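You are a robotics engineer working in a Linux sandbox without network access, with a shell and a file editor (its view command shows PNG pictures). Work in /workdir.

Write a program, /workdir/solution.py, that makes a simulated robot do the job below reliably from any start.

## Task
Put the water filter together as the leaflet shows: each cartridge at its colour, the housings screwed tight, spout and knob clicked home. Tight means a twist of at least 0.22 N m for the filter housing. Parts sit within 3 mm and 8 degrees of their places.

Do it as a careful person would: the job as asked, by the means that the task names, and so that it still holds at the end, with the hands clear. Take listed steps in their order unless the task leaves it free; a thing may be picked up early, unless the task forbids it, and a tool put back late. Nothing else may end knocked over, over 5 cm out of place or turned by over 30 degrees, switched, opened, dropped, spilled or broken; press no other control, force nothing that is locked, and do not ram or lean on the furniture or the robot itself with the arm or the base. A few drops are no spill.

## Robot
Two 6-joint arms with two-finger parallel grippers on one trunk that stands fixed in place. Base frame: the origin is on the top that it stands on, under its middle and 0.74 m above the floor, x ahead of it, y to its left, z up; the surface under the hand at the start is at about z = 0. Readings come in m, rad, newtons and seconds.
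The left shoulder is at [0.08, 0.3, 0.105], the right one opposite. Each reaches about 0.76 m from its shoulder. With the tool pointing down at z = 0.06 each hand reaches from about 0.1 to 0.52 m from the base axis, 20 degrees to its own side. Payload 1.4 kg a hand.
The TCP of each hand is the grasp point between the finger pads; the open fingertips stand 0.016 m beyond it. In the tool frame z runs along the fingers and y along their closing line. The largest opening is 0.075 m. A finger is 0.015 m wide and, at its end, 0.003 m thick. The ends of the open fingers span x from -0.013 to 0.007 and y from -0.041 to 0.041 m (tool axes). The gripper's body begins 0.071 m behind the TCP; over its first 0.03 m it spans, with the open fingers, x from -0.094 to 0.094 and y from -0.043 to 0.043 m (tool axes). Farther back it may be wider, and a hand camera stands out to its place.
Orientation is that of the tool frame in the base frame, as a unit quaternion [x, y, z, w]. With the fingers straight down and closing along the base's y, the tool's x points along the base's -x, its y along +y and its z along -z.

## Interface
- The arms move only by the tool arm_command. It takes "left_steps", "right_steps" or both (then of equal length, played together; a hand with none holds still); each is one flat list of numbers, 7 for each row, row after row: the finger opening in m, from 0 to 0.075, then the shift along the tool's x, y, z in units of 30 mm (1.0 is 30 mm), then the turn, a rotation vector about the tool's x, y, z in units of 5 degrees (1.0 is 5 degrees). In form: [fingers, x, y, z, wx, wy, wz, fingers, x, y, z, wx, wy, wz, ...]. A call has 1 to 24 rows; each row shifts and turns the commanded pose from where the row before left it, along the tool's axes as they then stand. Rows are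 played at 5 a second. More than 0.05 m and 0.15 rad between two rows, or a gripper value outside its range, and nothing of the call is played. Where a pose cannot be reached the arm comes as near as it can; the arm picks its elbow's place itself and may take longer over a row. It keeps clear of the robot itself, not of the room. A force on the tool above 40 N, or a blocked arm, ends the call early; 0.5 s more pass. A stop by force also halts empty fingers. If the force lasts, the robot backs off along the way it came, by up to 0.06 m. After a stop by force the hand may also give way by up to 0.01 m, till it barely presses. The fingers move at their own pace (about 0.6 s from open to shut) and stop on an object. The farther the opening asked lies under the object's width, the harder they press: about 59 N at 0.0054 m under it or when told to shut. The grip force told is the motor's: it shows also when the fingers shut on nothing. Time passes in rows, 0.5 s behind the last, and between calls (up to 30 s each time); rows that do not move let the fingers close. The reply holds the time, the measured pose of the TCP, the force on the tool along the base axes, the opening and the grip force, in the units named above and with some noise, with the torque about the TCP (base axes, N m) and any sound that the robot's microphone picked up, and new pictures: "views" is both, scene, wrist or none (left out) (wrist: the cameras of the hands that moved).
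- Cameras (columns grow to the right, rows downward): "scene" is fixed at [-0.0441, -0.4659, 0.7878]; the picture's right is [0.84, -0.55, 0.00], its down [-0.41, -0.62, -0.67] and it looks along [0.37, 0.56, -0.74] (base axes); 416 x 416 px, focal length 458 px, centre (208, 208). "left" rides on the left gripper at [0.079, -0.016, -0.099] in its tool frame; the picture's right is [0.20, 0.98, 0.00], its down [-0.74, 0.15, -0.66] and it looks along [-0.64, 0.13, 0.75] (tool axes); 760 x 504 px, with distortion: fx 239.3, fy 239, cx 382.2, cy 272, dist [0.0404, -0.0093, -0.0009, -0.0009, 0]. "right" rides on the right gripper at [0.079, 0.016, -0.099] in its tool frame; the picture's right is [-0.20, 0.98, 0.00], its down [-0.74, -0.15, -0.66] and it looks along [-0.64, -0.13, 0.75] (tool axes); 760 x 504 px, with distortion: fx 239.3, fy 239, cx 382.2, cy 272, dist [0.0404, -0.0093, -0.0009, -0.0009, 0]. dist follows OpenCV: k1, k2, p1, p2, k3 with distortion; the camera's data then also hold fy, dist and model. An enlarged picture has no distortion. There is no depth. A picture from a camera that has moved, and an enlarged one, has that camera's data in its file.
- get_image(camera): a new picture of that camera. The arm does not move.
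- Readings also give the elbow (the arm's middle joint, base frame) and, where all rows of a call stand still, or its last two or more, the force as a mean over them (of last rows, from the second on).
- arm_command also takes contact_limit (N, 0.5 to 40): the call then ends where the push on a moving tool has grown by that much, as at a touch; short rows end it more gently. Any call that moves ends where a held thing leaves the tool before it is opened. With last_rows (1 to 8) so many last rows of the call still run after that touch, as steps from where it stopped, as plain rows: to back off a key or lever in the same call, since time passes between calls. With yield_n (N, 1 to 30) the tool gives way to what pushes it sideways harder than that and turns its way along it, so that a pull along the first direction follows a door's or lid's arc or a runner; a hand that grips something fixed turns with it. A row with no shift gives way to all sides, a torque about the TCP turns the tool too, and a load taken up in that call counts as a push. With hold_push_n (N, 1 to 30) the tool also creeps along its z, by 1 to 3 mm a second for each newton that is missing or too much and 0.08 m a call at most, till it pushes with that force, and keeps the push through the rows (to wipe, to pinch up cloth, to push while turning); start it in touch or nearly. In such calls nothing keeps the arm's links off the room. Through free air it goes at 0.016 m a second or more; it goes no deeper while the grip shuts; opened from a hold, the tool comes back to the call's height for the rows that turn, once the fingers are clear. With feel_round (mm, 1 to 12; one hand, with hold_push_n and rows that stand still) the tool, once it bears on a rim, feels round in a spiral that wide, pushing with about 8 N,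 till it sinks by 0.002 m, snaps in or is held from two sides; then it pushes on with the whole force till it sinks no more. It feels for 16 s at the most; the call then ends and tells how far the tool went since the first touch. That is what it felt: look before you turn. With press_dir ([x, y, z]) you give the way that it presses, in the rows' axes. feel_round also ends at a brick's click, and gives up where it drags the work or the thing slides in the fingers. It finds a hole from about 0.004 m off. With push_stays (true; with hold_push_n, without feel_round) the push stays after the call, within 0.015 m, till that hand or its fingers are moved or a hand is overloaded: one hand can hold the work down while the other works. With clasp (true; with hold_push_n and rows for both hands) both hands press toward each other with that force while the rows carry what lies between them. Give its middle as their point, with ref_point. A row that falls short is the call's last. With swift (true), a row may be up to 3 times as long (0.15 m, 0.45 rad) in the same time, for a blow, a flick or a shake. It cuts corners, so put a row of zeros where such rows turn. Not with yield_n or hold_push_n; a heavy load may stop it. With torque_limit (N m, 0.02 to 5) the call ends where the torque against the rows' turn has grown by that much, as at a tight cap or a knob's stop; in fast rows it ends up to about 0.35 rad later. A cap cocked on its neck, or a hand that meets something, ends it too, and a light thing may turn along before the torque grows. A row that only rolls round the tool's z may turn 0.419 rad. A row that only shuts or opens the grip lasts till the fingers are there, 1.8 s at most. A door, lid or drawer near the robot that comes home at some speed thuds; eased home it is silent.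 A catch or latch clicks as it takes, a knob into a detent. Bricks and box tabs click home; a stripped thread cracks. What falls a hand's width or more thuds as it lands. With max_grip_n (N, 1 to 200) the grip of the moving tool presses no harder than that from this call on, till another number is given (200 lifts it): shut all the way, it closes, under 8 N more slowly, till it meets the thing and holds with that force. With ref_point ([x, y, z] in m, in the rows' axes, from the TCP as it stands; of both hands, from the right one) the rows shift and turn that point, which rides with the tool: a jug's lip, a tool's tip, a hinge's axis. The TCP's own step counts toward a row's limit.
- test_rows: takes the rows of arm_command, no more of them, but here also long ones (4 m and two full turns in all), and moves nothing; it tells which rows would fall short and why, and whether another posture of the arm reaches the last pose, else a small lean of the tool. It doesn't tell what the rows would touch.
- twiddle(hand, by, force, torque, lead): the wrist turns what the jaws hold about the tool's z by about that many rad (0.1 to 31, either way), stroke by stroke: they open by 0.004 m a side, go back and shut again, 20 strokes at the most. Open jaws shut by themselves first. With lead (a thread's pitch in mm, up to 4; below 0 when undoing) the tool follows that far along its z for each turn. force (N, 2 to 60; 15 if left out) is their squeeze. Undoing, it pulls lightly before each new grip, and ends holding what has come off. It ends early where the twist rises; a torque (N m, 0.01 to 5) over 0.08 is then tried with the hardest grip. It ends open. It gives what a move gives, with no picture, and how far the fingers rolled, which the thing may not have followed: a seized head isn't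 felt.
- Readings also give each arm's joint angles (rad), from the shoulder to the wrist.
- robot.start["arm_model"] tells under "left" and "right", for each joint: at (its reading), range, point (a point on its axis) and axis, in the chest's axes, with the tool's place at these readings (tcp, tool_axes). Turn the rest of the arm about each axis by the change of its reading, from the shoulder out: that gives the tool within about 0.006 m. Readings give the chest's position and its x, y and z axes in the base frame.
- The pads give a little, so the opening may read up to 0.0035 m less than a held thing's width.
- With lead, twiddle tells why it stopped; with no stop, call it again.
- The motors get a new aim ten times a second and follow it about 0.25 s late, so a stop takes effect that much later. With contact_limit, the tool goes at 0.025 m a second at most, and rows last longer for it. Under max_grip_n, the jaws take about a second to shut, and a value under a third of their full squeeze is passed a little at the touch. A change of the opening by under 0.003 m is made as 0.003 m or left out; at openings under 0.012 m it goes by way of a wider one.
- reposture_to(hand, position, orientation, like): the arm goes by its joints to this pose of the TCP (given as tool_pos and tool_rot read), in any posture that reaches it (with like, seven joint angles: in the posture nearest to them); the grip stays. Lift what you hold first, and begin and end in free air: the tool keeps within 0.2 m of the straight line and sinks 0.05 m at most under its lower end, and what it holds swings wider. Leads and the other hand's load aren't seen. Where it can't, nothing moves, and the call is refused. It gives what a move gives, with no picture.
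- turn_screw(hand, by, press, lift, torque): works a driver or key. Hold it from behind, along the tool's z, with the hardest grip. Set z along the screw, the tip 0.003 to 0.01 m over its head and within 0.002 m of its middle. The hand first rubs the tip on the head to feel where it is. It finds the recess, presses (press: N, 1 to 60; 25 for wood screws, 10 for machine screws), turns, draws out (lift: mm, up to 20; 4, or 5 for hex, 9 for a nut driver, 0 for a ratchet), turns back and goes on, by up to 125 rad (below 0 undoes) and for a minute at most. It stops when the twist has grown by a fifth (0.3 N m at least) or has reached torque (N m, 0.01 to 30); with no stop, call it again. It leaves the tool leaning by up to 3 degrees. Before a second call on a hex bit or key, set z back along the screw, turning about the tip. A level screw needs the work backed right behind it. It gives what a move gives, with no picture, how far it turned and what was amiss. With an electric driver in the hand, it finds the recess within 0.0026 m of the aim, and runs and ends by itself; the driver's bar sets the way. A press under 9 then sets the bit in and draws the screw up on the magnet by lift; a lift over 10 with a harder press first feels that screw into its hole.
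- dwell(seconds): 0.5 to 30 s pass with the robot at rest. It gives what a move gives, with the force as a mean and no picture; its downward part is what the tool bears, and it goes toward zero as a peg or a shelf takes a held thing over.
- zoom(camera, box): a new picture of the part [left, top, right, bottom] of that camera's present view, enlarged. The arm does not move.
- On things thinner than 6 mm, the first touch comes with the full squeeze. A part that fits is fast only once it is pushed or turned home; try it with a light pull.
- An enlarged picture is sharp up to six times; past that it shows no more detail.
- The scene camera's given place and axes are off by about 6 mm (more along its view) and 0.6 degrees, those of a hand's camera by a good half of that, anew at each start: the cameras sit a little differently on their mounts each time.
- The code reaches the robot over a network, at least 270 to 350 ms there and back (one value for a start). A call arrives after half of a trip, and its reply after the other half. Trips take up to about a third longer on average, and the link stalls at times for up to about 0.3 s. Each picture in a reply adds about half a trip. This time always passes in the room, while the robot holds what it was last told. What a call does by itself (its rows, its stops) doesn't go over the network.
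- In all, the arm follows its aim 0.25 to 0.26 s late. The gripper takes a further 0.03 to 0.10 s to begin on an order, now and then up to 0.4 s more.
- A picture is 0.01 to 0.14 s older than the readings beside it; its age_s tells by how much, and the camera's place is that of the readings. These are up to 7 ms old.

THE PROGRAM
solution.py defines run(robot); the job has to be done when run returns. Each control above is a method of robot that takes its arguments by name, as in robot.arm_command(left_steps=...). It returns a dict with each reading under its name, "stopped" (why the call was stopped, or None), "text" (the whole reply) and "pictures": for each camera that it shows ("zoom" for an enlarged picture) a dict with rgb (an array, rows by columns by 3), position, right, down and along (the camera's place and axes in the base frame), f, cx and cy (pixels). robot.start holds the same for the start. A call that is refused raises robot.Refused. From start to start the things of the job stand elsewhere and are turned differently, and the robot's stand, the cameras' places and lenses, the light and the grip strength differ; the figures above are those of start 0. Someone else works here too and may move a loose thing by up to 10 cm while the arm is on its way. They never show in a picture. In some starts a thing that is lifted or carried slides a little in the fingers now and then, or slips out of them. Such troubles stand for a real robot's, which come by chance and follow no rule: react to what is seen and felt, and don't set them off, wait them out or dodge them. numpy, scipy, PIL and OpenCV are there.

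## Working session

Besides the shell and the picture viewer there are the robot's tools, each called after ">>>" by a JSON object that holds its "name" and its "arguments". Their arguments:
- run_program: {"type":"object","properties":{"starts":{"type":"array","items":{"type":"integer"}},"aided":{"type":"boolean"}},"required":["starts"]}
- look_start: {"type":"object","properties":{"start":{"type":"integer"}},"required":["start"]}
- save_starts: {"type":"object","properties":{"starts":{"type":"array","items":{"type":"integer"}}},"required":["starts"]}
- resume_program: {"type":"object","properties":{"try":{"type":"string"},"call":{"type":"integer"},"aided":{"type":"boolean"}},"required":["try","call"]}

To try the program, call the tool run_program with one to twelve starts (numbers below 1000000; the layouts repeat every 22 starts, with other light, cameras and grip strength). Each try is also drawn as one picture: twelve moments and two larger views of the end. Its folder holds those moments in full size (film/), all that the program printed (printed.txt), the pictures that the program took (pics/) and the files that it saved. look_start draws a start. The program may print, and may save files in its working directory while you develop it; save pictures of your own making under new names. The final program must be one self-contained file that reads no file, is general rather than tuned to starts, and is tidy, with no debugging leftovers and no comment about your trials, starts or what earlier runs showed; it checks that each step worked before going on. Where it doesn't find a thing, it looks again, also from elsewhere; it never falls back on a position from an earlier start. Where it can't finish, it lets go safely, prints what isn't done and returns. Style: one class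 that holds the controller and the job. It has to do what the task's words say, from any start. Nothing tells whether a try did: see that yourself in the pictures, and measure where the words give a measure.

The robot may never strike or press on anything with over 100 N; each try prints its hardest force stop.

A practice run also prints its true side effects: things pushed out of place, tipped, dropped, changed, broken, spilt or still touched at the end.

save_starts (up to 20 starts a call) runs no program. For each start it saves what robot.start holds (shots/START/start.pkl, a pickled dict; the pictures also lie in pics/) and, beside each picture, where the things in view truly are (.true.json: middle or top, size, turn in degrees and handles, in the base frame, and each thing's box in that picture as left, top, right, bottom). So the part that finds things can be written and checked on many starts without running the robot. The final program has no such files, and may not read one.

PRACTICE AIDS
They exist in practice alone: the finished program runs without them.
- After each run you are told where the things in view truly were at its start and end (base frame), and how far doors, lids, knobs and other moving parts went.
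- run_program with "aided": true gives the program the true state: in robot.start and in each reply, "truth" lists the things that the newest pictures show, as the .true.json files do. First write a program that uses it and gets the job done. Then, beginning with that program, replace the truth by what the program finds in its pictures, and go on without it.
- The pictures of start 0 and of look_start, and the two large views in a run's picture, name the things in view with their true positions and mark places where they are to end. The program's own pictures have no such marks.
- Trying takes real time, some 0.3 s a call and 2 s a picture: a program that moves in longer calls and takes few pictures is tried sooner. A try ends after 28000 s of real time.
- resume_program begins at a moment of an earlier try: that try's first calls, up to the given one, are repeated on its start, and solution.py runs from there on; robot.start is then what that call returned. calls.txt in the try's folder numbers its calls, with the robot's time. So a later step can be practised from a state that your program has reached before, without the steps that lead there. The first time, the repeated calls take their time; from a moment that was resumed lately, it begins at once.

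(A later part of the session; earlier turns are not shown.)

View /workdir/pics/scenes.png

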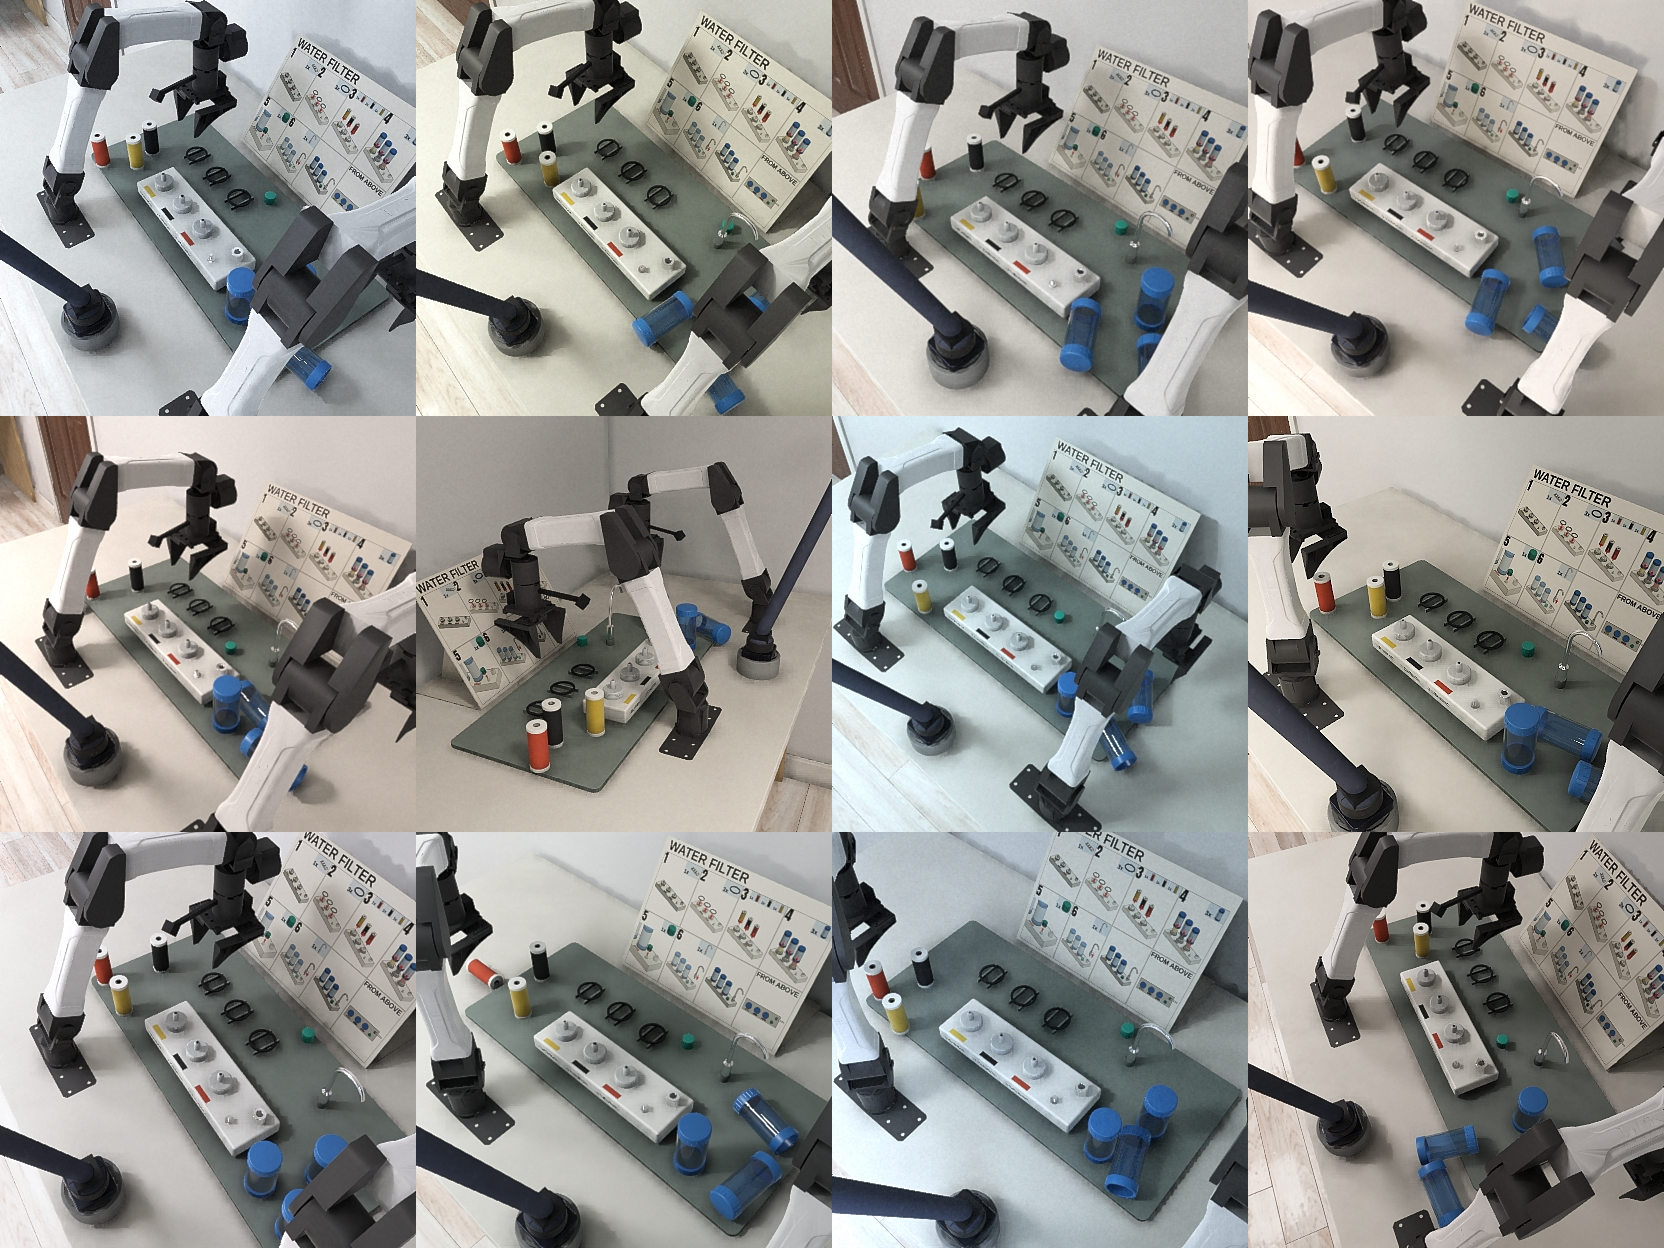

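View /workdir/pics/s0.png

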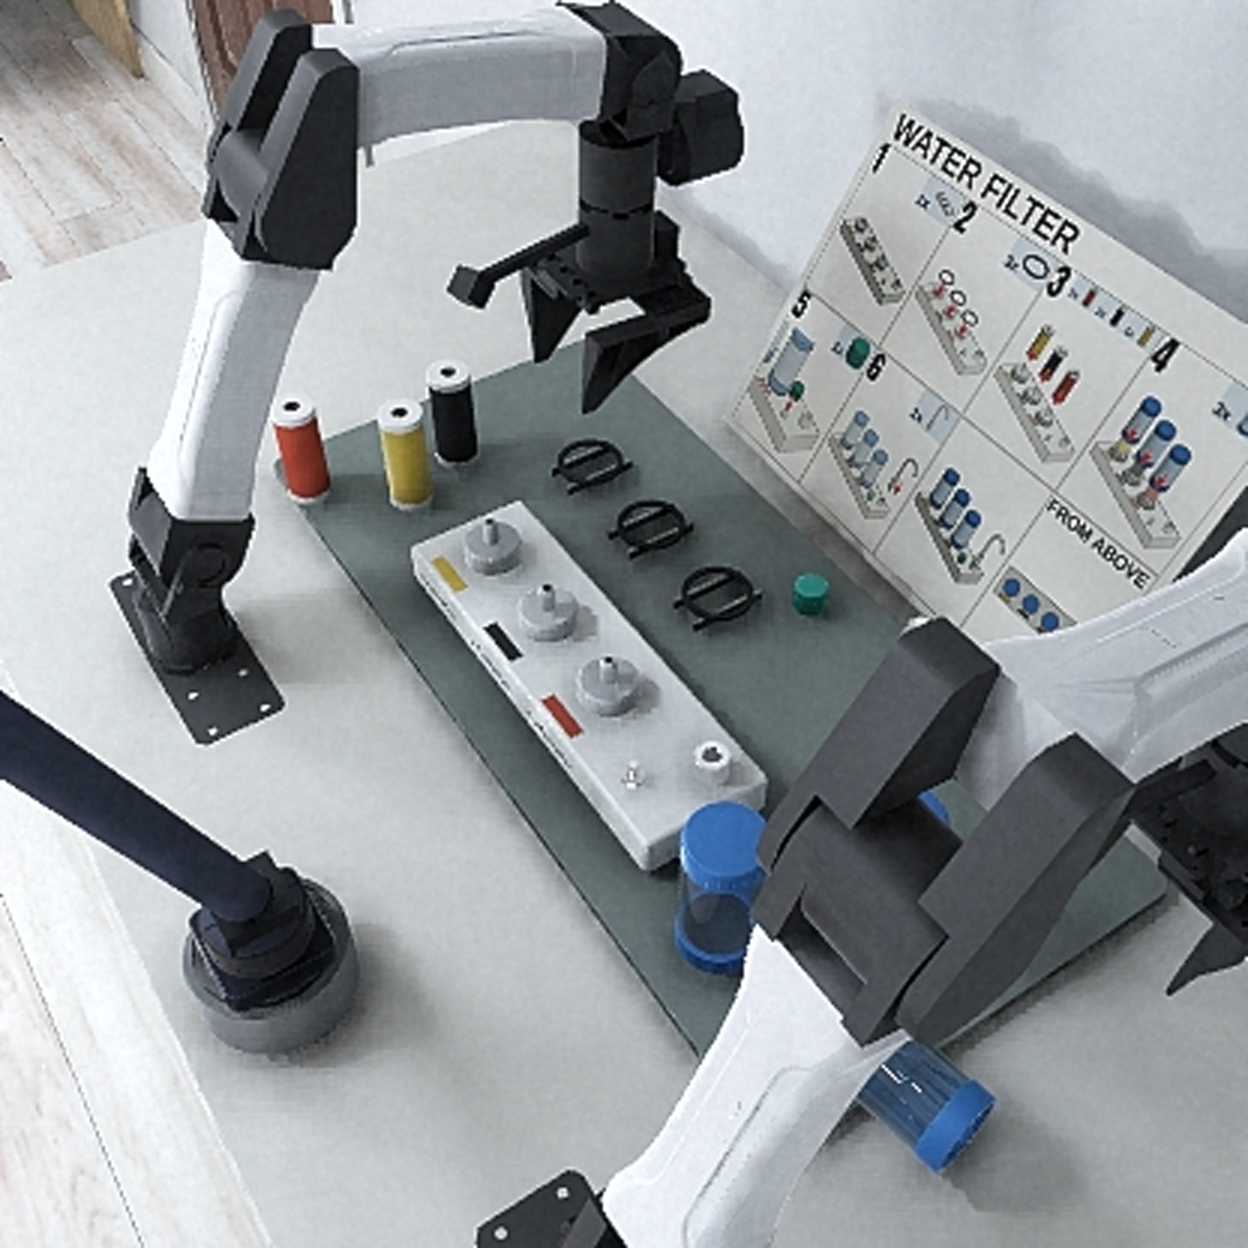

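```bash
cd /workdir; cat > solution.py <<'E'
import os, sys
def run(robot):
    print(os.getcwd(), __file__, os.listdir('.'), sys.path, os.path.exists('/workdir/shots'))
    print([a for a in dir(robot) if not a.startswith('_')])
    print(robot.start.get('truth'))
    for box in ([240,20,416,196],[260,40,340,120],[330,70,416,156],[235,85,315,165],[290,130,390,230],[130,160,270,300],[130,160,200,230],[185,225,255,295],[180,140,280,240]):
        r=robot.zoom(camera='scene',box=box)
        print(r['text'])
        p=r['pictures']['zoom']
        print({k:(v if k!='rgb' else v.shape) for k,v in p.items()})
    r=robot.zoom(camera='left',box=[80,120,200,260]); print(r['text'])
    r=robot.zoom(camera='left',box=[460,60,640,200])
    r=robot.zoom(camera='right',box=[480,0,760,240])
    p=r['pictures']['zoom']
    print({k:(v if k!='rgb' else v.shape) for k,v in p.items()})
    print({k:v for k,v in r.items() if k!='pictures'})
E
```

```text
(no output)
```

>>> {"name": "run_program", "arguments": {"starts": [0], "aided": true}}

```text
start 0: the program ran to its end; ended at 6 s after 12 calls; force stops 0; side effects: none; picture: runs/003_start0/film.png
truly, at the start (base frame, m): housing seal middle [0.415, 0.29, 0.021], turned -90.0 degrees; sediment cartridge middle [0.273, 0.345, 0.055], turned -5.0 degrees; housing seal middle [0.415, 0.198, 0.021], turned -90.0 degrees; carbon cartridge middle [0.33, 0.37, 0.055], turned -90.0 degrees; housing seal middle [0.415, 0.106, 0.021], turned -90.0 degrees; ceramic cartridge middle [0.205, 0.399, 0.055], turned 167.0 degrees; filter housing middle [0.245, -0.13, 0.066], turned -90.0 degrees; filter housing middle [0.267, -0.263, 0.037], turned -166.0 degrees; filter housing middle [0.34, -0.175, 0.066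], turned -90.0 degrees; filter spout middle [0.43, -0.098, 0.087], turned -90.0 degrees; flow knob middle [0.474, 0.065, 0.021], turned 41.0 degrees; grey filter board middle [0.355, 0.095, 0.014], turned -90.0 degrees; water filter base middle [0.28, 0.095, 0.046], turned -90.0 degrees; leaflet middle [0.644, 0.077, 0.133], turned -92.0 degrees
truly, at the end (base frame, m): housing seal middle [0.415, 0.29, 0.021], turned -90.0 degrees; sediment cartridge middle [0.273, 0.345, 0.055], turned -5.0 degrees; housing seal middle [0.415, 0.198, 0.021], turned -90.0 degrees; carbon cartridge middle [0.33, 0.37, 0.055], turned -90.0 degrees; housing seal middle [0.415, 0.106, 0.021], turned -90.0 degrees; ceramic cartridge middle [0.205, 0.399, 0.055], turned 167.0 degrees; filter housing middle [0.245, -0.13, 0.066], turned -90.0 degrees; filter housing middle [0.267, -0.263, 0.037], turned -166.0 degrees; filter housing middle [0.34, -0.175, 0.066], turned -90.0 degrees; filter spout middle [0.43, -0.098, 0.087], turned -90.0 degrees; flow knob middle [0.474, 0.065, 0.021], turned 41.0 degrees; grey filter board middle [0.355, 0.095, 0.014], turned -90.0 degrees; water filter base middle [0.28, 0.095, 0.046], turned -90.0 degrees; leaflet middle [0.644, 0.077, 0.133], turned -92.0 degrees
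e_s': 0.046, 'rgb': (416, 416, 3)}
3.71 times; it has an f, cx and cy of its own
{'position': array([ 0.3196, -0.2794,  0.2248]), 'right': array([0.1998, 0.9798, 0.0026]), 'down': array([ 0.7517, -0.155 ,  0.6411]), 'along': array([ 0.6285, -0.1261, -0.7674]), 'f': 513.8, 'cx': -99.0, 'cy': 569.6, 'age_s': 0.026, 'rgb': (505, 760, 3)}
{'stopped': None, 'text': '2.15 times; it has an f, cx and cy of its own', '2.15 times; it has an f, cx and cy of its own': '', 'truth': [{'name': 'housing seal', 'centre': [0.415, 0.29, 0.021], 'size': [0.056, 0.056, 0.004], 'yaw': -90.0, 'tilt': 0, 'foot_top_z': [0.019, 0.023]}, {'name': 'sediment cartridge', 'centre': [0.273, 0.345, 0.055], 'size': [0.036, 0.036, 0.09], 'yaw': -5.0, 'tilt': 0, 'foot_top_z': [0.01, 0.1]}, {'name': 'housing seal', 'centre': [0.415, 0.198, 0.021], 'size': [0.056, 0.056, 0.004], 'yaw': -90.0, 'tilt': 0, 'foot_top_z': [0.019, 0.023]}, {'name': 'carbon cartridge', 'centre': [0.33, 0.37, 0.055], 'size': [0.036, 0.036, 0.09], 'yaw': -90.0, 'tilt': 0, 'foot_top_z': [0.01, 0.1]}, {'name': 'housing seal', 'centre': [0.415, 0.106, 0.021], 'size': [0.056, 0.056, 0.004], 'yaw': -90.0, 'tilt': 0, 'foot_top_z': [0.019, 0.023]}, {'name': 'ceramic cartridge', 'centre': [0.205, 0.399, 0.055], 'size': [0.036, 0.036, 0.09], 'yaw': 167.0, 'tilt': 0, 'foot_top_z': [0.01, 0.1]}, {'name': 'filter housing', 'centre': [0.245, -0.13, 0.066], 'size': [0.054, 0.054, 0.112], 'yaw': -90.0, 'tilt': 0, 'foot_top_z': [0.01, 0.122]}, {'name': 'filter housing', 'centre': [0.267, -0.263, 0.037], 'size': [0.054, 0.054, 0.112], 'yaw': -166.0, 'tilt': 89, 'foot_top_z': [0.004, 0.069]}, {'name': 'filter housing', 'centre': [0.34, -0.175, 0.066], 'size': [0.054, 0.054, 0.112], 'yaw': -90.0, 'tilt': 0, 'foot_top_z': [0.01, 0.122]}, {'name': 'filter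 spout', 'centre': [0.43, -0.098, 0.087], 'size': [0.076, 0.018, 0.153], 'yaw': -90.0, 'tilt': 4, 'foot_top_z': [0.008, 0.166]}, {'name': 'flow knob', 'centre': [0.474, 0.065, 0.021], 'size': [0.026, 0.026, 0.022], 'yaw': 41.0, 'tilt': 0, 'foot_top_z': [0.01, 0.032]}, {'name': 'grey filter board', 'centre': [0.355, 0.095, 0.014], 'size': [0.72, 0.33, 0.028], 'yaw': -90.0, 'tilt': 0, 'foot_top_z': [0.0, 0.028]}, {'name': 'water filter base', 'centre': [0.28, 0.095, 0.046], 'size': [0.33, 0.1, 0.071], 'yaw': -90.0, 'tilt': 0, 'foot_top_z': [0.01, 0.081]}, {'name': 'leaflet', 'centre': [0.644, 0.077, 0.133], 'size': [0.42, 0.193, 0.265], 'yaw': -92.0, 'tilt': 0, 'foot_top_z': [0.0, 0.265]}]}
```

```bash
cd /workdir; ls -R runs/003_start0; cut -c1-400 runs/003_start0/printed.txt | head -30; cat runs/003_start0/calls.txt; python3 -c "
import cv2,glob,numpy as np
fs=sorted(glob.glob('runs/003_start0/pics/*zoom*.png'))
ims=[cv2.imread(f) for f in fs]
print([i.shape for i in ims])
ims9=[cv2.resize(i,(560,560),interpolation=cv2.INTER_CUBIC) for i in ims[:9]]
cv2.imwrite('pics/m.png',np.vstack([np.hstack(ims9[i*3:i*3+3]) for i in range(3)]))
"
```

```text
runs/003_start0:
calls.txt
film
film.png
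pics
printed.txt
solution.py

runs/003_start0/film:
00_0s.png
01_0s.png
02_0s.png
03_5s.png
04_5s.png
05_5s.png
06_5s.png
07_5s.png
08_5s.png
09_6s.png
10_6s.png
11_6s.png

runs/003_start0/pics:
000_left.json
000_left.png
000_right.json
000_right.png
000_scene.json
000_scene.png
001_zoom.json
001_zoom.png
002_zoom.json
002_zoom.png
003_zoom.json
003_zoom.png
004_zoom.json
004_zoom.png
005_zoom.json
005_zoom.png
006_zoom.json
006_zoom.png
007_zoom.json
007_zoom.png
008_zoom.json
008_zoom.png
009_zoom.json
009_zoom.png
010_zoom.json
010_zoom.png
011_zoom.json
011_zoom.png
013_zoom.json
013_zoom.png
['Refused', 'start']
[{'name': 'housing seal', 'centre': [0.415, 0.29, 0.021], 'size': [0.056, 0.056, 0.004], 'yaw': -90.0, 'tilt': 0, 'foot_top_z': [0.019, 0.023]}, {'name': 'sediment cartridge', 'centre': [0.273, 0.345, 0.055], 'size': [0.036, 0.036, 0.09], 'yaw': -5.0, 'tilt': 0, 'foot_top_z': [0.01, 0.1]}, {'name': 'housing seal', 'centre': [0.415, 0.198, 0.021], 'size': [0.056, 0.056, 0.004], 'yaw': -90.0, 'tilt'
2.36 times; it has an f, cx and cy of its own
{'position': array([-0.0441, -0.4659,  0.7878]), 'right': array([ 0.8356, -0.5493,  0.    ]), 'down': array([-0.4061, -0.6177, -0.6734]), 'along': array([ 0.3699,  0.5627, -0.7393]), 'f': 1082.0, 'cx': -75.6, 'cy': 444.4, 'age_s': 0.018, 'rgb': (416, 416, 3)}
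5.20 times; it has an f, cx and cy of its own
{'position': array([-0.0441, -0.4659,  0.7878]), 'right': array([ 0.8356, -0.5493,  0.    ]), 'down': array([-0.4061, -0.6177, -0.6734]), 'along': array([ 0.3699,  0.5627, -0.7393]), 'f': 2380.5, 'cx': -270.4, 'cy': 873.6, 'age_s': 0.04, 'rgb': (416, 416, 3)}
4.84 times; it has an f, cx and cy of its own
{'position': array([-0.0441, -0.4659,  0.7878]), 'right': array([ 0.8356, -0.5493,  0.    ]), 'down': array([-0.4061, -0.6177, -0.6734]), 'along': array([ 0.3699,  0.5627, -0.7393]), 'f': 2214.4, 'cx': -590.1, 'cy': 667.5, 'age_s': 0.041, 'rgb': (416, 416, 3)}
5.20 times; it has an f, cx and cy of its own
{'position': array([-0.0441, -0.4659,  0.7878]), 'right': array([ 0.8356, -0.5493,  0.    ]), 'down': array([-0.4061, -0.6177, -0.6734]), 'along': array([ 0.3699,  0.5627, -0.7393]), 'f': 2380.5, 'cx': -140.4, 'cy': 639.6, 'age_s': 0.019, 'rgb': (416, 416, 3)}
4.16 times; it has an f, cx and cy of its own
{'position': array([-0.0441, -0.4659,  0.7878]), 'right': array([ 0.8356, -0.5493,  0.    ]), 'down': array([-0.4061, -0.6177, -0.6734]), 'along': array([ 0.3699,  0.5627, -0.7393]), 'f': 1904.4, 'cx': -341.1, 'cy': 324.5, 'age_s': 0.02, 'rgb': (416, 416, 3)}
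2.97 times; it has an f, cx and cy of its own
{'position': array([-0.0441, -0.4659,  0.7878]), 'right': array([ 0.8356, -0.5493,  0.    ]), 'down': array([-0.4061, -0.6177, -0.6734]), 'along': array([ 0.3699,  0.5627, -0.7393]), 'f': 1360.3, 'cx': 231.8, 'cy': 142.6, 'age_s': 0.032, 'rgb': (416, 416, 3)}
5.94 times; it has an f, cx and cy of its own
{'position': array([-0.0441, -0.4659,  0.7878]), 'right': array([ 0.8356, -0.5493,  0.    ]), 'down': array([-0.4061, -0.6177, -0.6734]), 'along': array([ 0.3699,  0.5627, -0.7393]), 'f': 2720.5, 'cx': 463.5, 'cy': 285.3, 'age_s': 0.033, 'rgb': (416, 416, 3)}
5.94 times; it has an f, cx and cy of its own
{'position': array([-0.0441, -0.4659,  0.7878]), 'right': array([ 0.8356, -0.5493,  0.    ]), 'down': array([-0.4061, -0.6177, -0.6734]), 'along': array([ 0.3699,  0.5627, -0.7393]), 'f': 2720.5, 'cx': 136.7, 'cy': -101.0, 'age_s': 0.034, 'rgb': (416, 416, 3)}
4.16 times; it has an f, cx and cy of its own
{'position': array([-0.0441, -0.4659,  0.7878]), 'right': array([ 0.8356, -0.5493,  0.    ]), 'down': array([-0.4061, -0.6177, -0.6734]), 'along': array([ 0.3699,  0.5627, -0.7393]), 'f': 1904.4, 'cx': 116.5, 'cy': 282.9, 'age_s': 0.046, 'rgb': (416, 416, 3)}
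3.71 times; it has an f, cx and cy of its own
{'position': array([ 0.3196, -0.2794,  0.2248]), 'right': array([0.1998, 0.9798, 0.0026]), 'down': array([ 0.7517, -0.155 ,  0.6411]), 'along': array([ 0.6285, -0.1261, -0.7674]), 'f': 513.8, 'cx': -99.0, 'cy': 569.6, 'age_s': 0.026, 'rgb': (505, 760, 3)}
{'stopped': None, 'text': '2.15 times; it has an f, cx and cy of its own', '2.15 times; it has an f, cx and cy of its own': '', 'truth': [{'name': 'housing seal', 'centre': [0.415, 0.29, 0.021], 'size': [0.056, 0.056, 0.004], 'yaw': -90.0, 'tilt': 0, 'foot_top_z': [0.019, 0.023]}, {'name': 'sediment cartridge', 'centre': [0.273, 0.345, 0.055], 'size': [0.036, 0.036, 0.09], 'yaw': -5.0, 'tilt': 0, 
1 0.2 s zoom
2 0.8 s zoom
3 1.2 s zoom
4 1.8 s zoom
5 2.3 s zoom
6 2.8 s zoom
7 3.3 s zoom
8 3.8 s zoom
9 4.3 s zoom
10 4.8 s zoom
11 5.3 s zoom
12 5.8 s zoom
[(416, 416, 3), (416, 416, 3), (416, 416, 3), (416, 416, 3), (416, 416, 3), (416, 416, 3), (416, 416, 3), (416, 416, 3), (416, 416, 3), (505, 760, 3), (505, 760, 3), (505, 760, 3)]
```

View /workdir/pics/m.png

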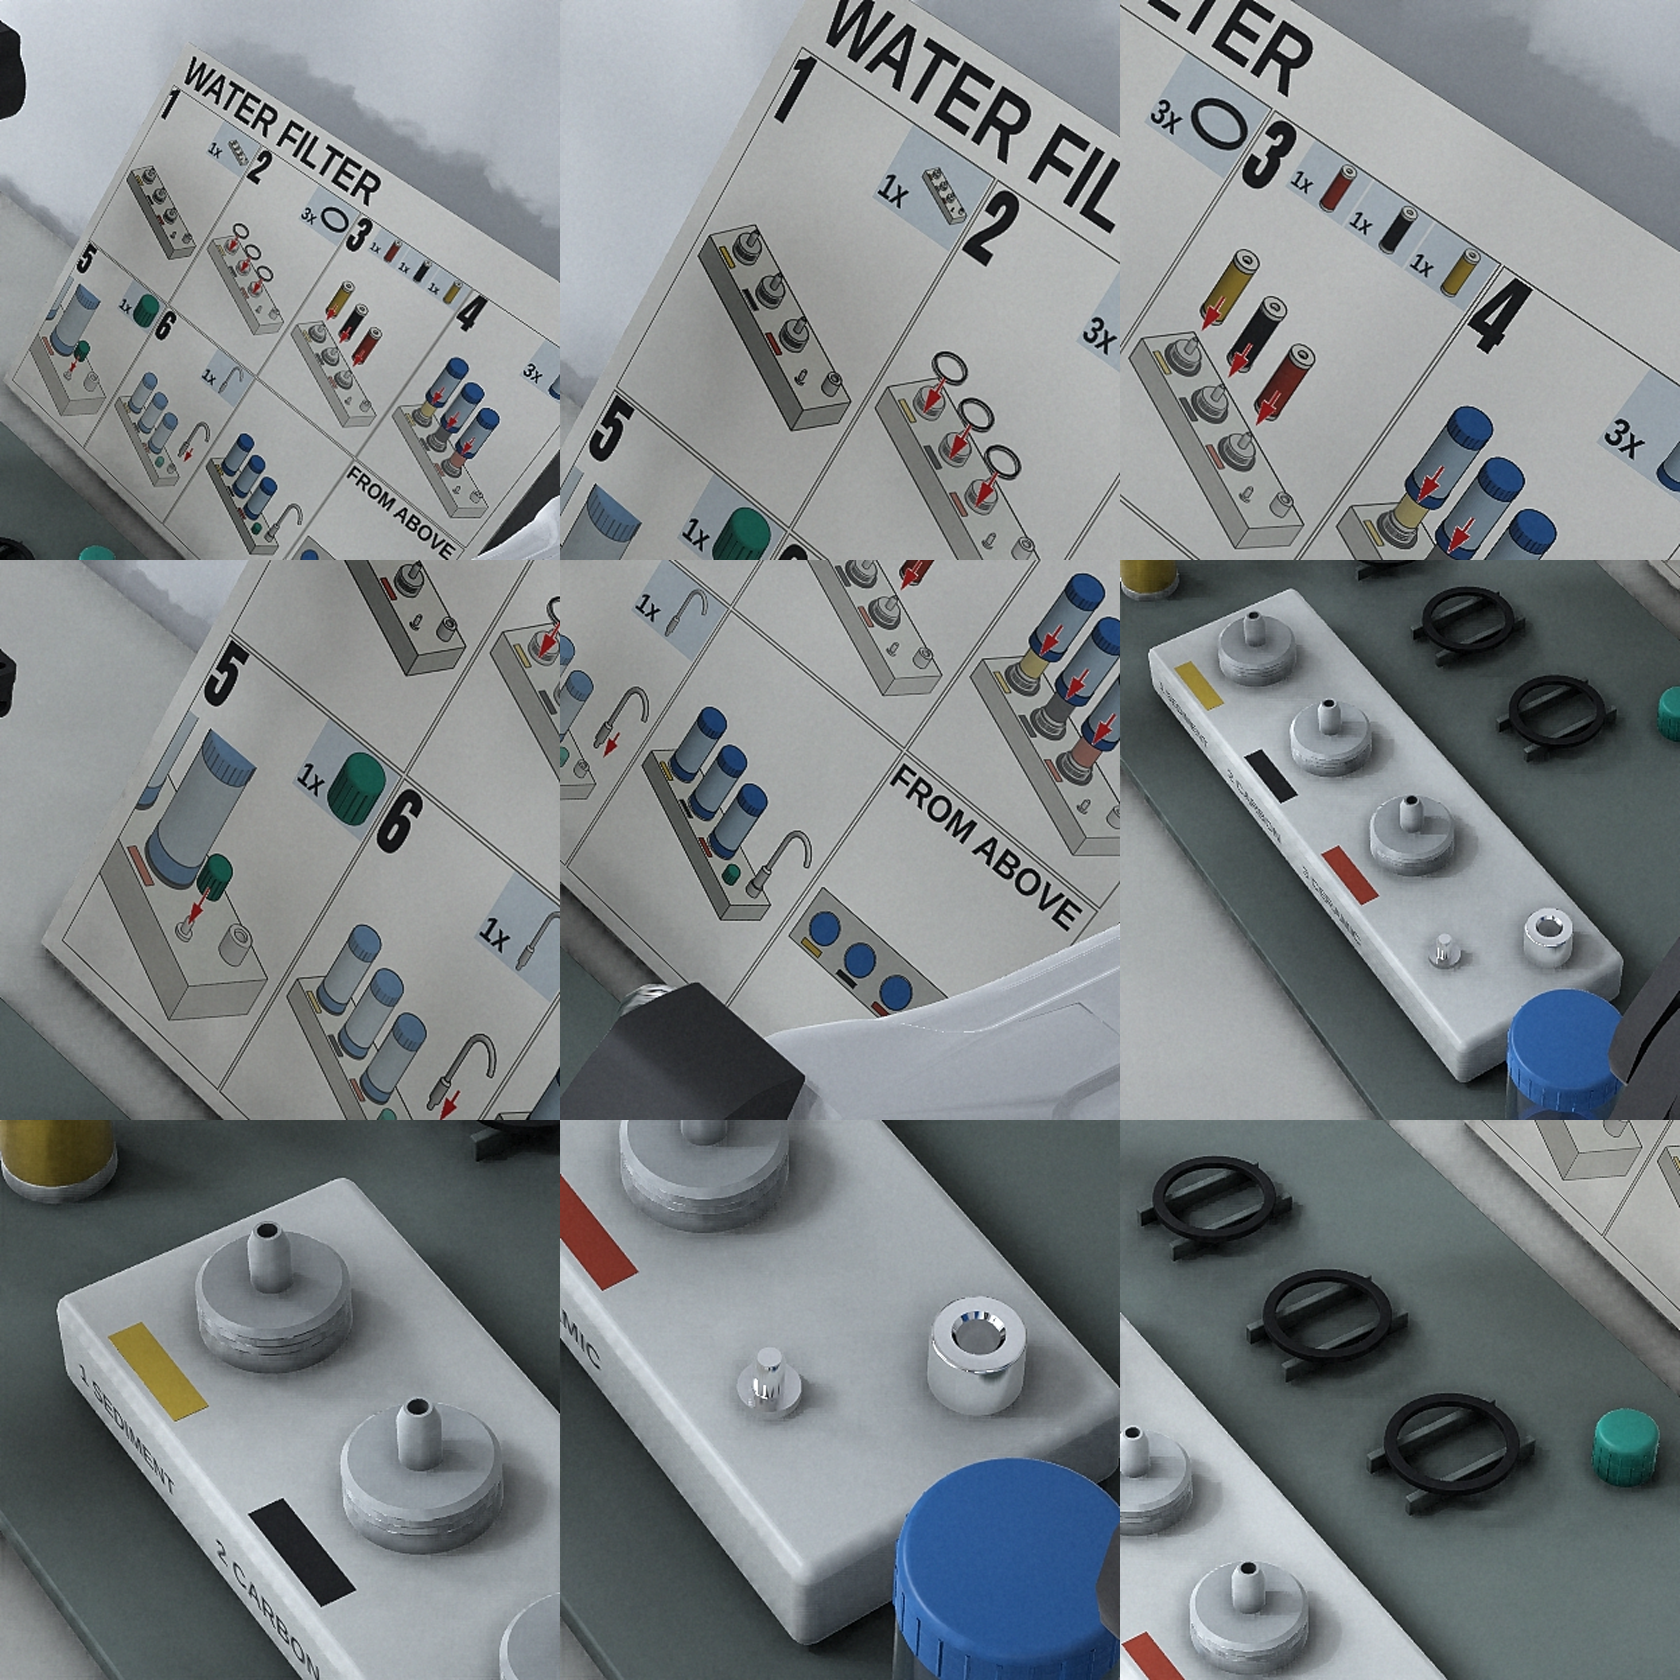

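```bash
cd /workdir; python3 -c "
import cv2,glob,numpy as np
fs=sorted(glob.glob('runs/003_start0/pics/*zoom*.png'))
ims=[cv2.imread(f) for f in fs]
cv2.imwrite('pics/m.png',np.vstack([np.hstack(ims[9:11]),np.hstack([ims[11],ims[11]*0])]))
import pickle
for s in range(0,20,3):
    d=pickle.load(open(f'shots/{s}/start.pkl','rb'))
    m=d['arm_model']['left']; print(m['at'],m['point'],m['tcp'])
    for c in ('left','right'):
        p=d['pictures'][c]
        from scipy.spatial.transform import Rotation as R
        Rt=R.from_quat(d[c+'_tool_rot']).as_matrix()
        print('   ',c,(Rt.T@(p['position']-d[c+'_tool_pos'])).round(4),(Rt.T@p['along']).round(3),(Rt.T@p['right']).round(3),p['f'],p['fy'],p['cx'],p['cy'],p['dist'])
    print('    scene',d['pictures']['scene']['f'],d['pictures']['scene']['cx'])
"
```

```text
[0.00908, 0.43267, 0.0, 1.31388, 1.40063, 1.56434, 0.0096] [[0.06, 0.3, -0.0409], [0.08, 0.2998, 0.0], [0.08, 0.2998, 0.0], [0.1907, 0.2988, 0.2397], [0.4424, 0.2965, 0.2559], [0.4815, 0.2962, 0.1817], [0.4418, 0.2963, 0.1466]] [0.397, 0.2954, 0.0159]
    left [ 0.0798 -0.0162 -0.099 ] [-0.643  0.132  0.754] [0.203 0.979 0.002] 239.3 239.0 382.2 272.0 [ 0.0404 -0.0093 -0.0009 -0.0009  0.    ]
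    right [ 0.0785  0.0172 -0.0986] [-0.643 -0.132  0.754] [-0.202  0.979 -0.001] 239.3 239.0 382.2 272.0 [ 0.0404 -0.0093 -0.0009 -0.0009  0.    ]
    scene 457.8 208.0
[0.0082, 0.43389, 0.0, 1.31266, 1.40377, 1.56277, 0.0082] [[0.06, 0.3, -0.0409], [0.08, 0.2998, 0.0], [0.08, 0.2998, 0.0], [0.191, 0.2989, 0.2396], [0.4427, 0.2969, 0.2558], [0.4816, 0.2966, 0.1814], [0.4417, 0.2966, 0.1465]] [0.3966, 0.2956, 0.0159]
    left [ 0.079  -0.0168 -0.0986] [-0.642  0.134  0.755] [ 0.203  0.979 -0.001] 239.3 239.0 382.2 272.0 [ 0.0404 -0.0093 -0.0009 -0.0009  0.    ]
    right [ 0.0796  0.0164 -0.0992] [-0.644 -0.133  0.753] [-0.203  0.979 -0.001] 239.3 239.0 382.2 272.0 [ 0.0404 -0.0093 -0.0009 -0.0009  0.    ]
    scene 476.1 208.0
[0.00855, 0.43319, 0.0, 1.309, 1.41267, 1.56451, 0.01065] [[0.06, 0.3, -0.0409], [0.08, 0.2998, 0.0], [0.08, 0.2998, 0.0], [0.1908, 0.2989, 0.2397], [0.4424, 0.2967, 0.257], [0.4809, 0.2964, 0.1825], [0.441, 0.2965, 0.1477]] [0.3953, 0.2956, 0.0173]
    left [ 0.0788 -0.0165 -0.0989] [-0.642  0.136  0.755] [ 0.205  0.979 -0.001] 239.3 239.0 382.2 272.0 [ 0.0404 -0.0093 -0.0009 -0.0009  0.    ]
    right [ 0.079   0.0155 -0.0988] [-0.642 -0.131  0.755] [-0.201  0.98  -0.001] 239.3 239.0 382.2 272.0 [ 0.0404 -0.0093 -0.0009 -0.0009  0.    ]
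    scene 571.5 208.0
[-0.84299, 0.07348, 0.0, 1.73014, 1.34478, 1.579, -0.83915] [[0.06, 0.3, -0.0409], [0.0733, 0.3149, 0.0], [0.0733, 0.3149, 0.0], [0.0862, 0.3294, 0.2633], [0.254, 0.5177, 0.2652], [0.2799, 0.5468, 0.1909], [0.2533, 0.5174, 0.1559]] [0.2079, 0.5173, 0.0254]
    left [ 0.0794 -0.0167 -0.0987] [-0.643  0.133  0.755] [ 0.201  0.98  -0.001] 239.3 239.0 382.2 272.0 [ 0.0404 -0.0093 -0.0009 -0.0009  0.    ]
    right [ 0.0795  0.0173 -0.0989] [-0.643 -0.135  0.754] [-0.204  0.979  0.001] 239.3 239.0 382.2 272.0 [ 0.0404 -0.0093 -0.0009 -0.0009  0.    ]
    scene 547.4 208.0
[0.0082, 0.43651, 0.0, 1.27112, 1.44129, 1.56294, 0.00925] [[0.06, 0.3, -0.0409], [0.08, 0.2998, 0.0], [0.08, 0.2998, 0.0], [0.1916, 0.2989, 0.2393], [0.4425, 0.2968, 0.2653], [0.4815, 0.2966, 0.191], [0.4417, 0.2966, 0.156]] [0.3967, 0.2955, 0.0253]
    left [ 0.0791 -0.0157 -0.099 ] [-0.643  0.131  0.755] [0.204 0.979 0.003] 239.3 239.0 382.2 272.0 [ 0.0404 -0.0093 -0.0009 -0.0009  0.    ]
    right [ 0.0782  0.0171 -0.099 ] [-0.643 -0.134  0.754] [-0.202  0.979  0.002] 239.3 239.0 382.2 272.0 [ 0.0404 -0.0093 -0.0009 -0.0009  0.    ]
    scene 418.2 208.0
[0.00803, 0.43651, 0.0, 1.2692, 1.44566, 1.56608, 0.01065] [[0.06, 0.3, -0.0409], [0.08, 0.2998, 0.0], [0.08, 0.2998, 0.0], [0.1916, 0.2989, 0.2393], [0.4424, 0.2969, 0.2658], [0.4812, 0.2966, 0.1914], [0.4414, 0.2968, 0.1565]] [0.3961, 0.2961, 0.0259]
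    left [ 0.0791 -0.016  -0.0989] [-0.643  0.134  0.754] [ 0.203  0.979 -0.001] 239.3 239.0 382.2 272.0 [ 0.0404 -0.0093 -0.0009 -0.0009  0.    ]
    right [ 0.0782  0.0164 -0.0991] [-0.644 -0.133  0.754] [-0.203  0.979 -0.001] 239.3 239.0 382.2 272.0 [ 0.0404 -0.0093 -0.0009 -0.0009  0.    ]
    scene 516.7 208.0
[0.00925, 0.43249, 0.0, 1.34321, 1.36781, 1.56259, 0.00873] [[0.06, 0.3, -0.0409], [0.08, 0.2998, 0.0], [0.08, 0.2998, 0.0], [0.1907, 0.2988, 0.2397], [0.4427, 0.2964, 0.2486], [0.4821, 0.2961, 0.1745], [0.4425, 0.2961, 0.1393]] [0.3983, 0.2951, 0.0084]
    left [ 0.0795 -0.0168 -0.0987] [-0.643  0.134  0.754] [ 0.203  0.979 -0.001] 239.3 239.0 382.2 272.0 [ 0.0404 -0.0093 -0.0009 -0.0009  0.    ]
    right [ 0.0797  0.0172 -0.0991] [-0.642 -0.133  0.755] [-0.203  0.979 -0.   ] 239.3 239.0 382.2 272.0 [ 0.0404 -0.0093 -0.0009 -0.0009  0.    ]
    scene 571.5 208.0
```

View /workdir/pics/m.png

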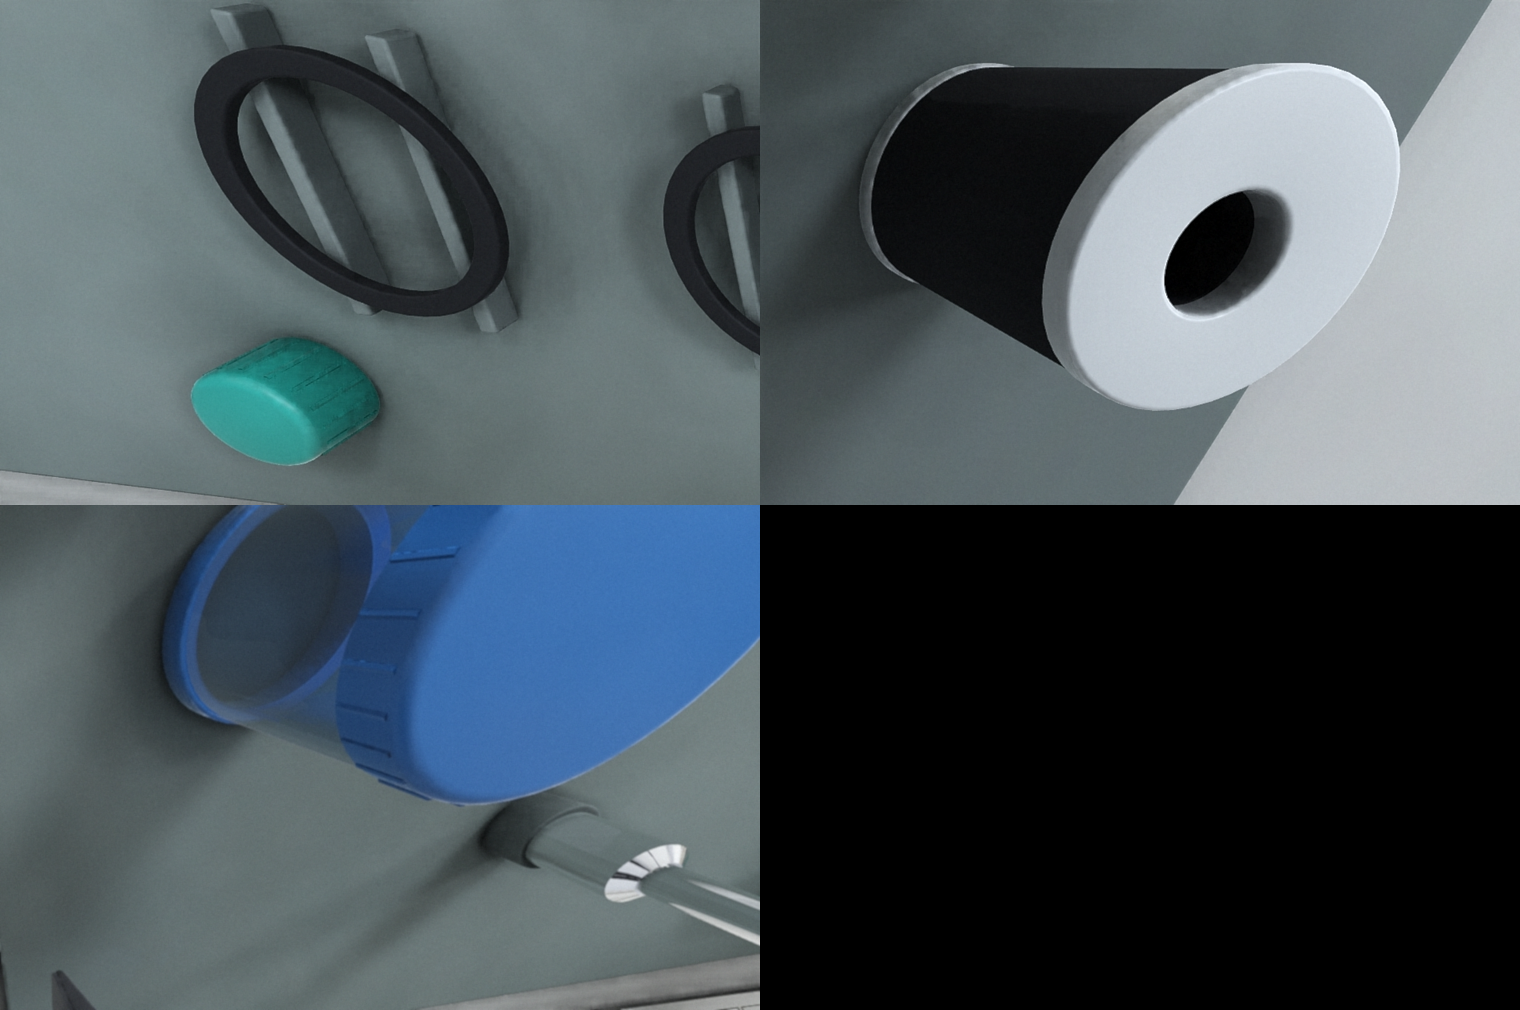

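```bash
mkdir -p /workdir/dev; cd /workdir/dev; cat > k0.py <<'E'
import pickle,numpy as np
from scipy.spatial.transform import Rotation as Rot
np.set_printoptions(precision=4,suppress=True,linewidth=150)
def fk(m,q):
    R=np.eye(3);t=np.zeros(3);pts=[];ax=[]
    for i in (0,1,3,4,5,6):
        a=np.array(m['axis'][i]);a/=np.linalg.norm(a);p=np.array(m['point'][i])
        pts.append(R@p+t);ax.append(R@a)
        Ri=Rot.from_rotvec(a*(q[i]-m['at'][i])).as_matrix()
        t=t+R@(p-Ri@p);R=R@Ri
    return R@np.array(m['tcp'])+t,R@np.array(m['tool_axes']).T,np.array(pts),np.array(ax)
for s in (0,9):
  d=pickle.load(open(f'../shots/{s}/start.pkl','rb'))
  for h in ('left','right'):
    m=d['arm_model'][h]
    p,R,pts,ax=fk(m,[0,0,0,np.pi/2,0,np.pi/2,0])
    print(h,p);print(R);print(np.hstack([pts,ax]))
E
python3 k0.py
```

```text
left [0.5653 0.3    0.2799]
[[-0.0001  0.      1.    ]
 [-0.      1.     -0.    ]
 [-1.     -0.0001 -0.0001]]
[[ 0.06    0.3    -0.0409  0.      0.     -1.    ]
 [ 0.08    0.3     0.      0.      1.      0.    ]
 [ 0.08    0.3     0.264   0.      1.     -0.    ]
 [ 0.325   0.3     0.324   0.      1.     -0.    ]
 [ 0.399   0.3     0.3635  0.     -0.      1.    ]
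 [ 0.4343  0.3     0.324  -1.      0.      0.0001]]
right [ 0.5653 -0.2999  0.2799]
[[-0.0002 -0.0001  1.    ]
 [-0.0001  1.      0.    ]
 [-1.     -0.0001 -0.0002]]
[[ 0.06   -0.3    -0.0409  0.      0.      1.    ]
 [ 0.08   -0.3     0.     -0.      1.      0.    ]
 [ 0.08   -0.3     0.264  -0.      1.      0.    ]
 [ 0.325  -0.2999  0.324  -0.      1.      0.    ]
 [ 0.399  -0.2999  0.3634 -0.0002 -0.     -1.    ]
 [ 0.4343 -0.3     0.324   1.      0.     -0.0002]]
left [0.5653 0.3    0.2801]
[[ 0.0001 -0.      1.    ]
 [-0.0001  1.     -0.    ]
 [-1.     -0.0001  0.0001]]
[[ 0.06    0.3    -0.0409  0.      0.     -1.    ]
 [ 0.08    0.3     0.     -0.      1.      0.    ]
 [ 0.08    0.3     0.264  -0.      1.      0.    ]
 [ 0.325   0.3     0.3241 -0.      1.      0.    ]
 [ 0.399   0.3     0.3635 -0.0001 -0.      1.    ]
 [ 0.4343  0.3     0.3241 -1.      0.     -0.0001]]
right [ 0.5653 -0.3     0.28  ]
[[-0.0001 -0.      1.    ]
 [ 0.      1.      0.    ]
 [-1.      0.0001 -0.0001]]
[[ 0.06   -0.3    -0.0409  0.      0.      1.    ]
 [ 0.08   -0.3     0.      0.0001  1.      0.    ]
 [ 0.0801 -0.3     0.264   0.0001  1.     -0.    ]
 [ 0.325  -0.2999  0.324   0.0001  1.     -0.    ]
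 [ 0.399  -0.3     0.3635 -0.0001 -0.     -1.    ]
 [ 0.4344 -0.3     0.324   1.      0.     -0.0001]]
```

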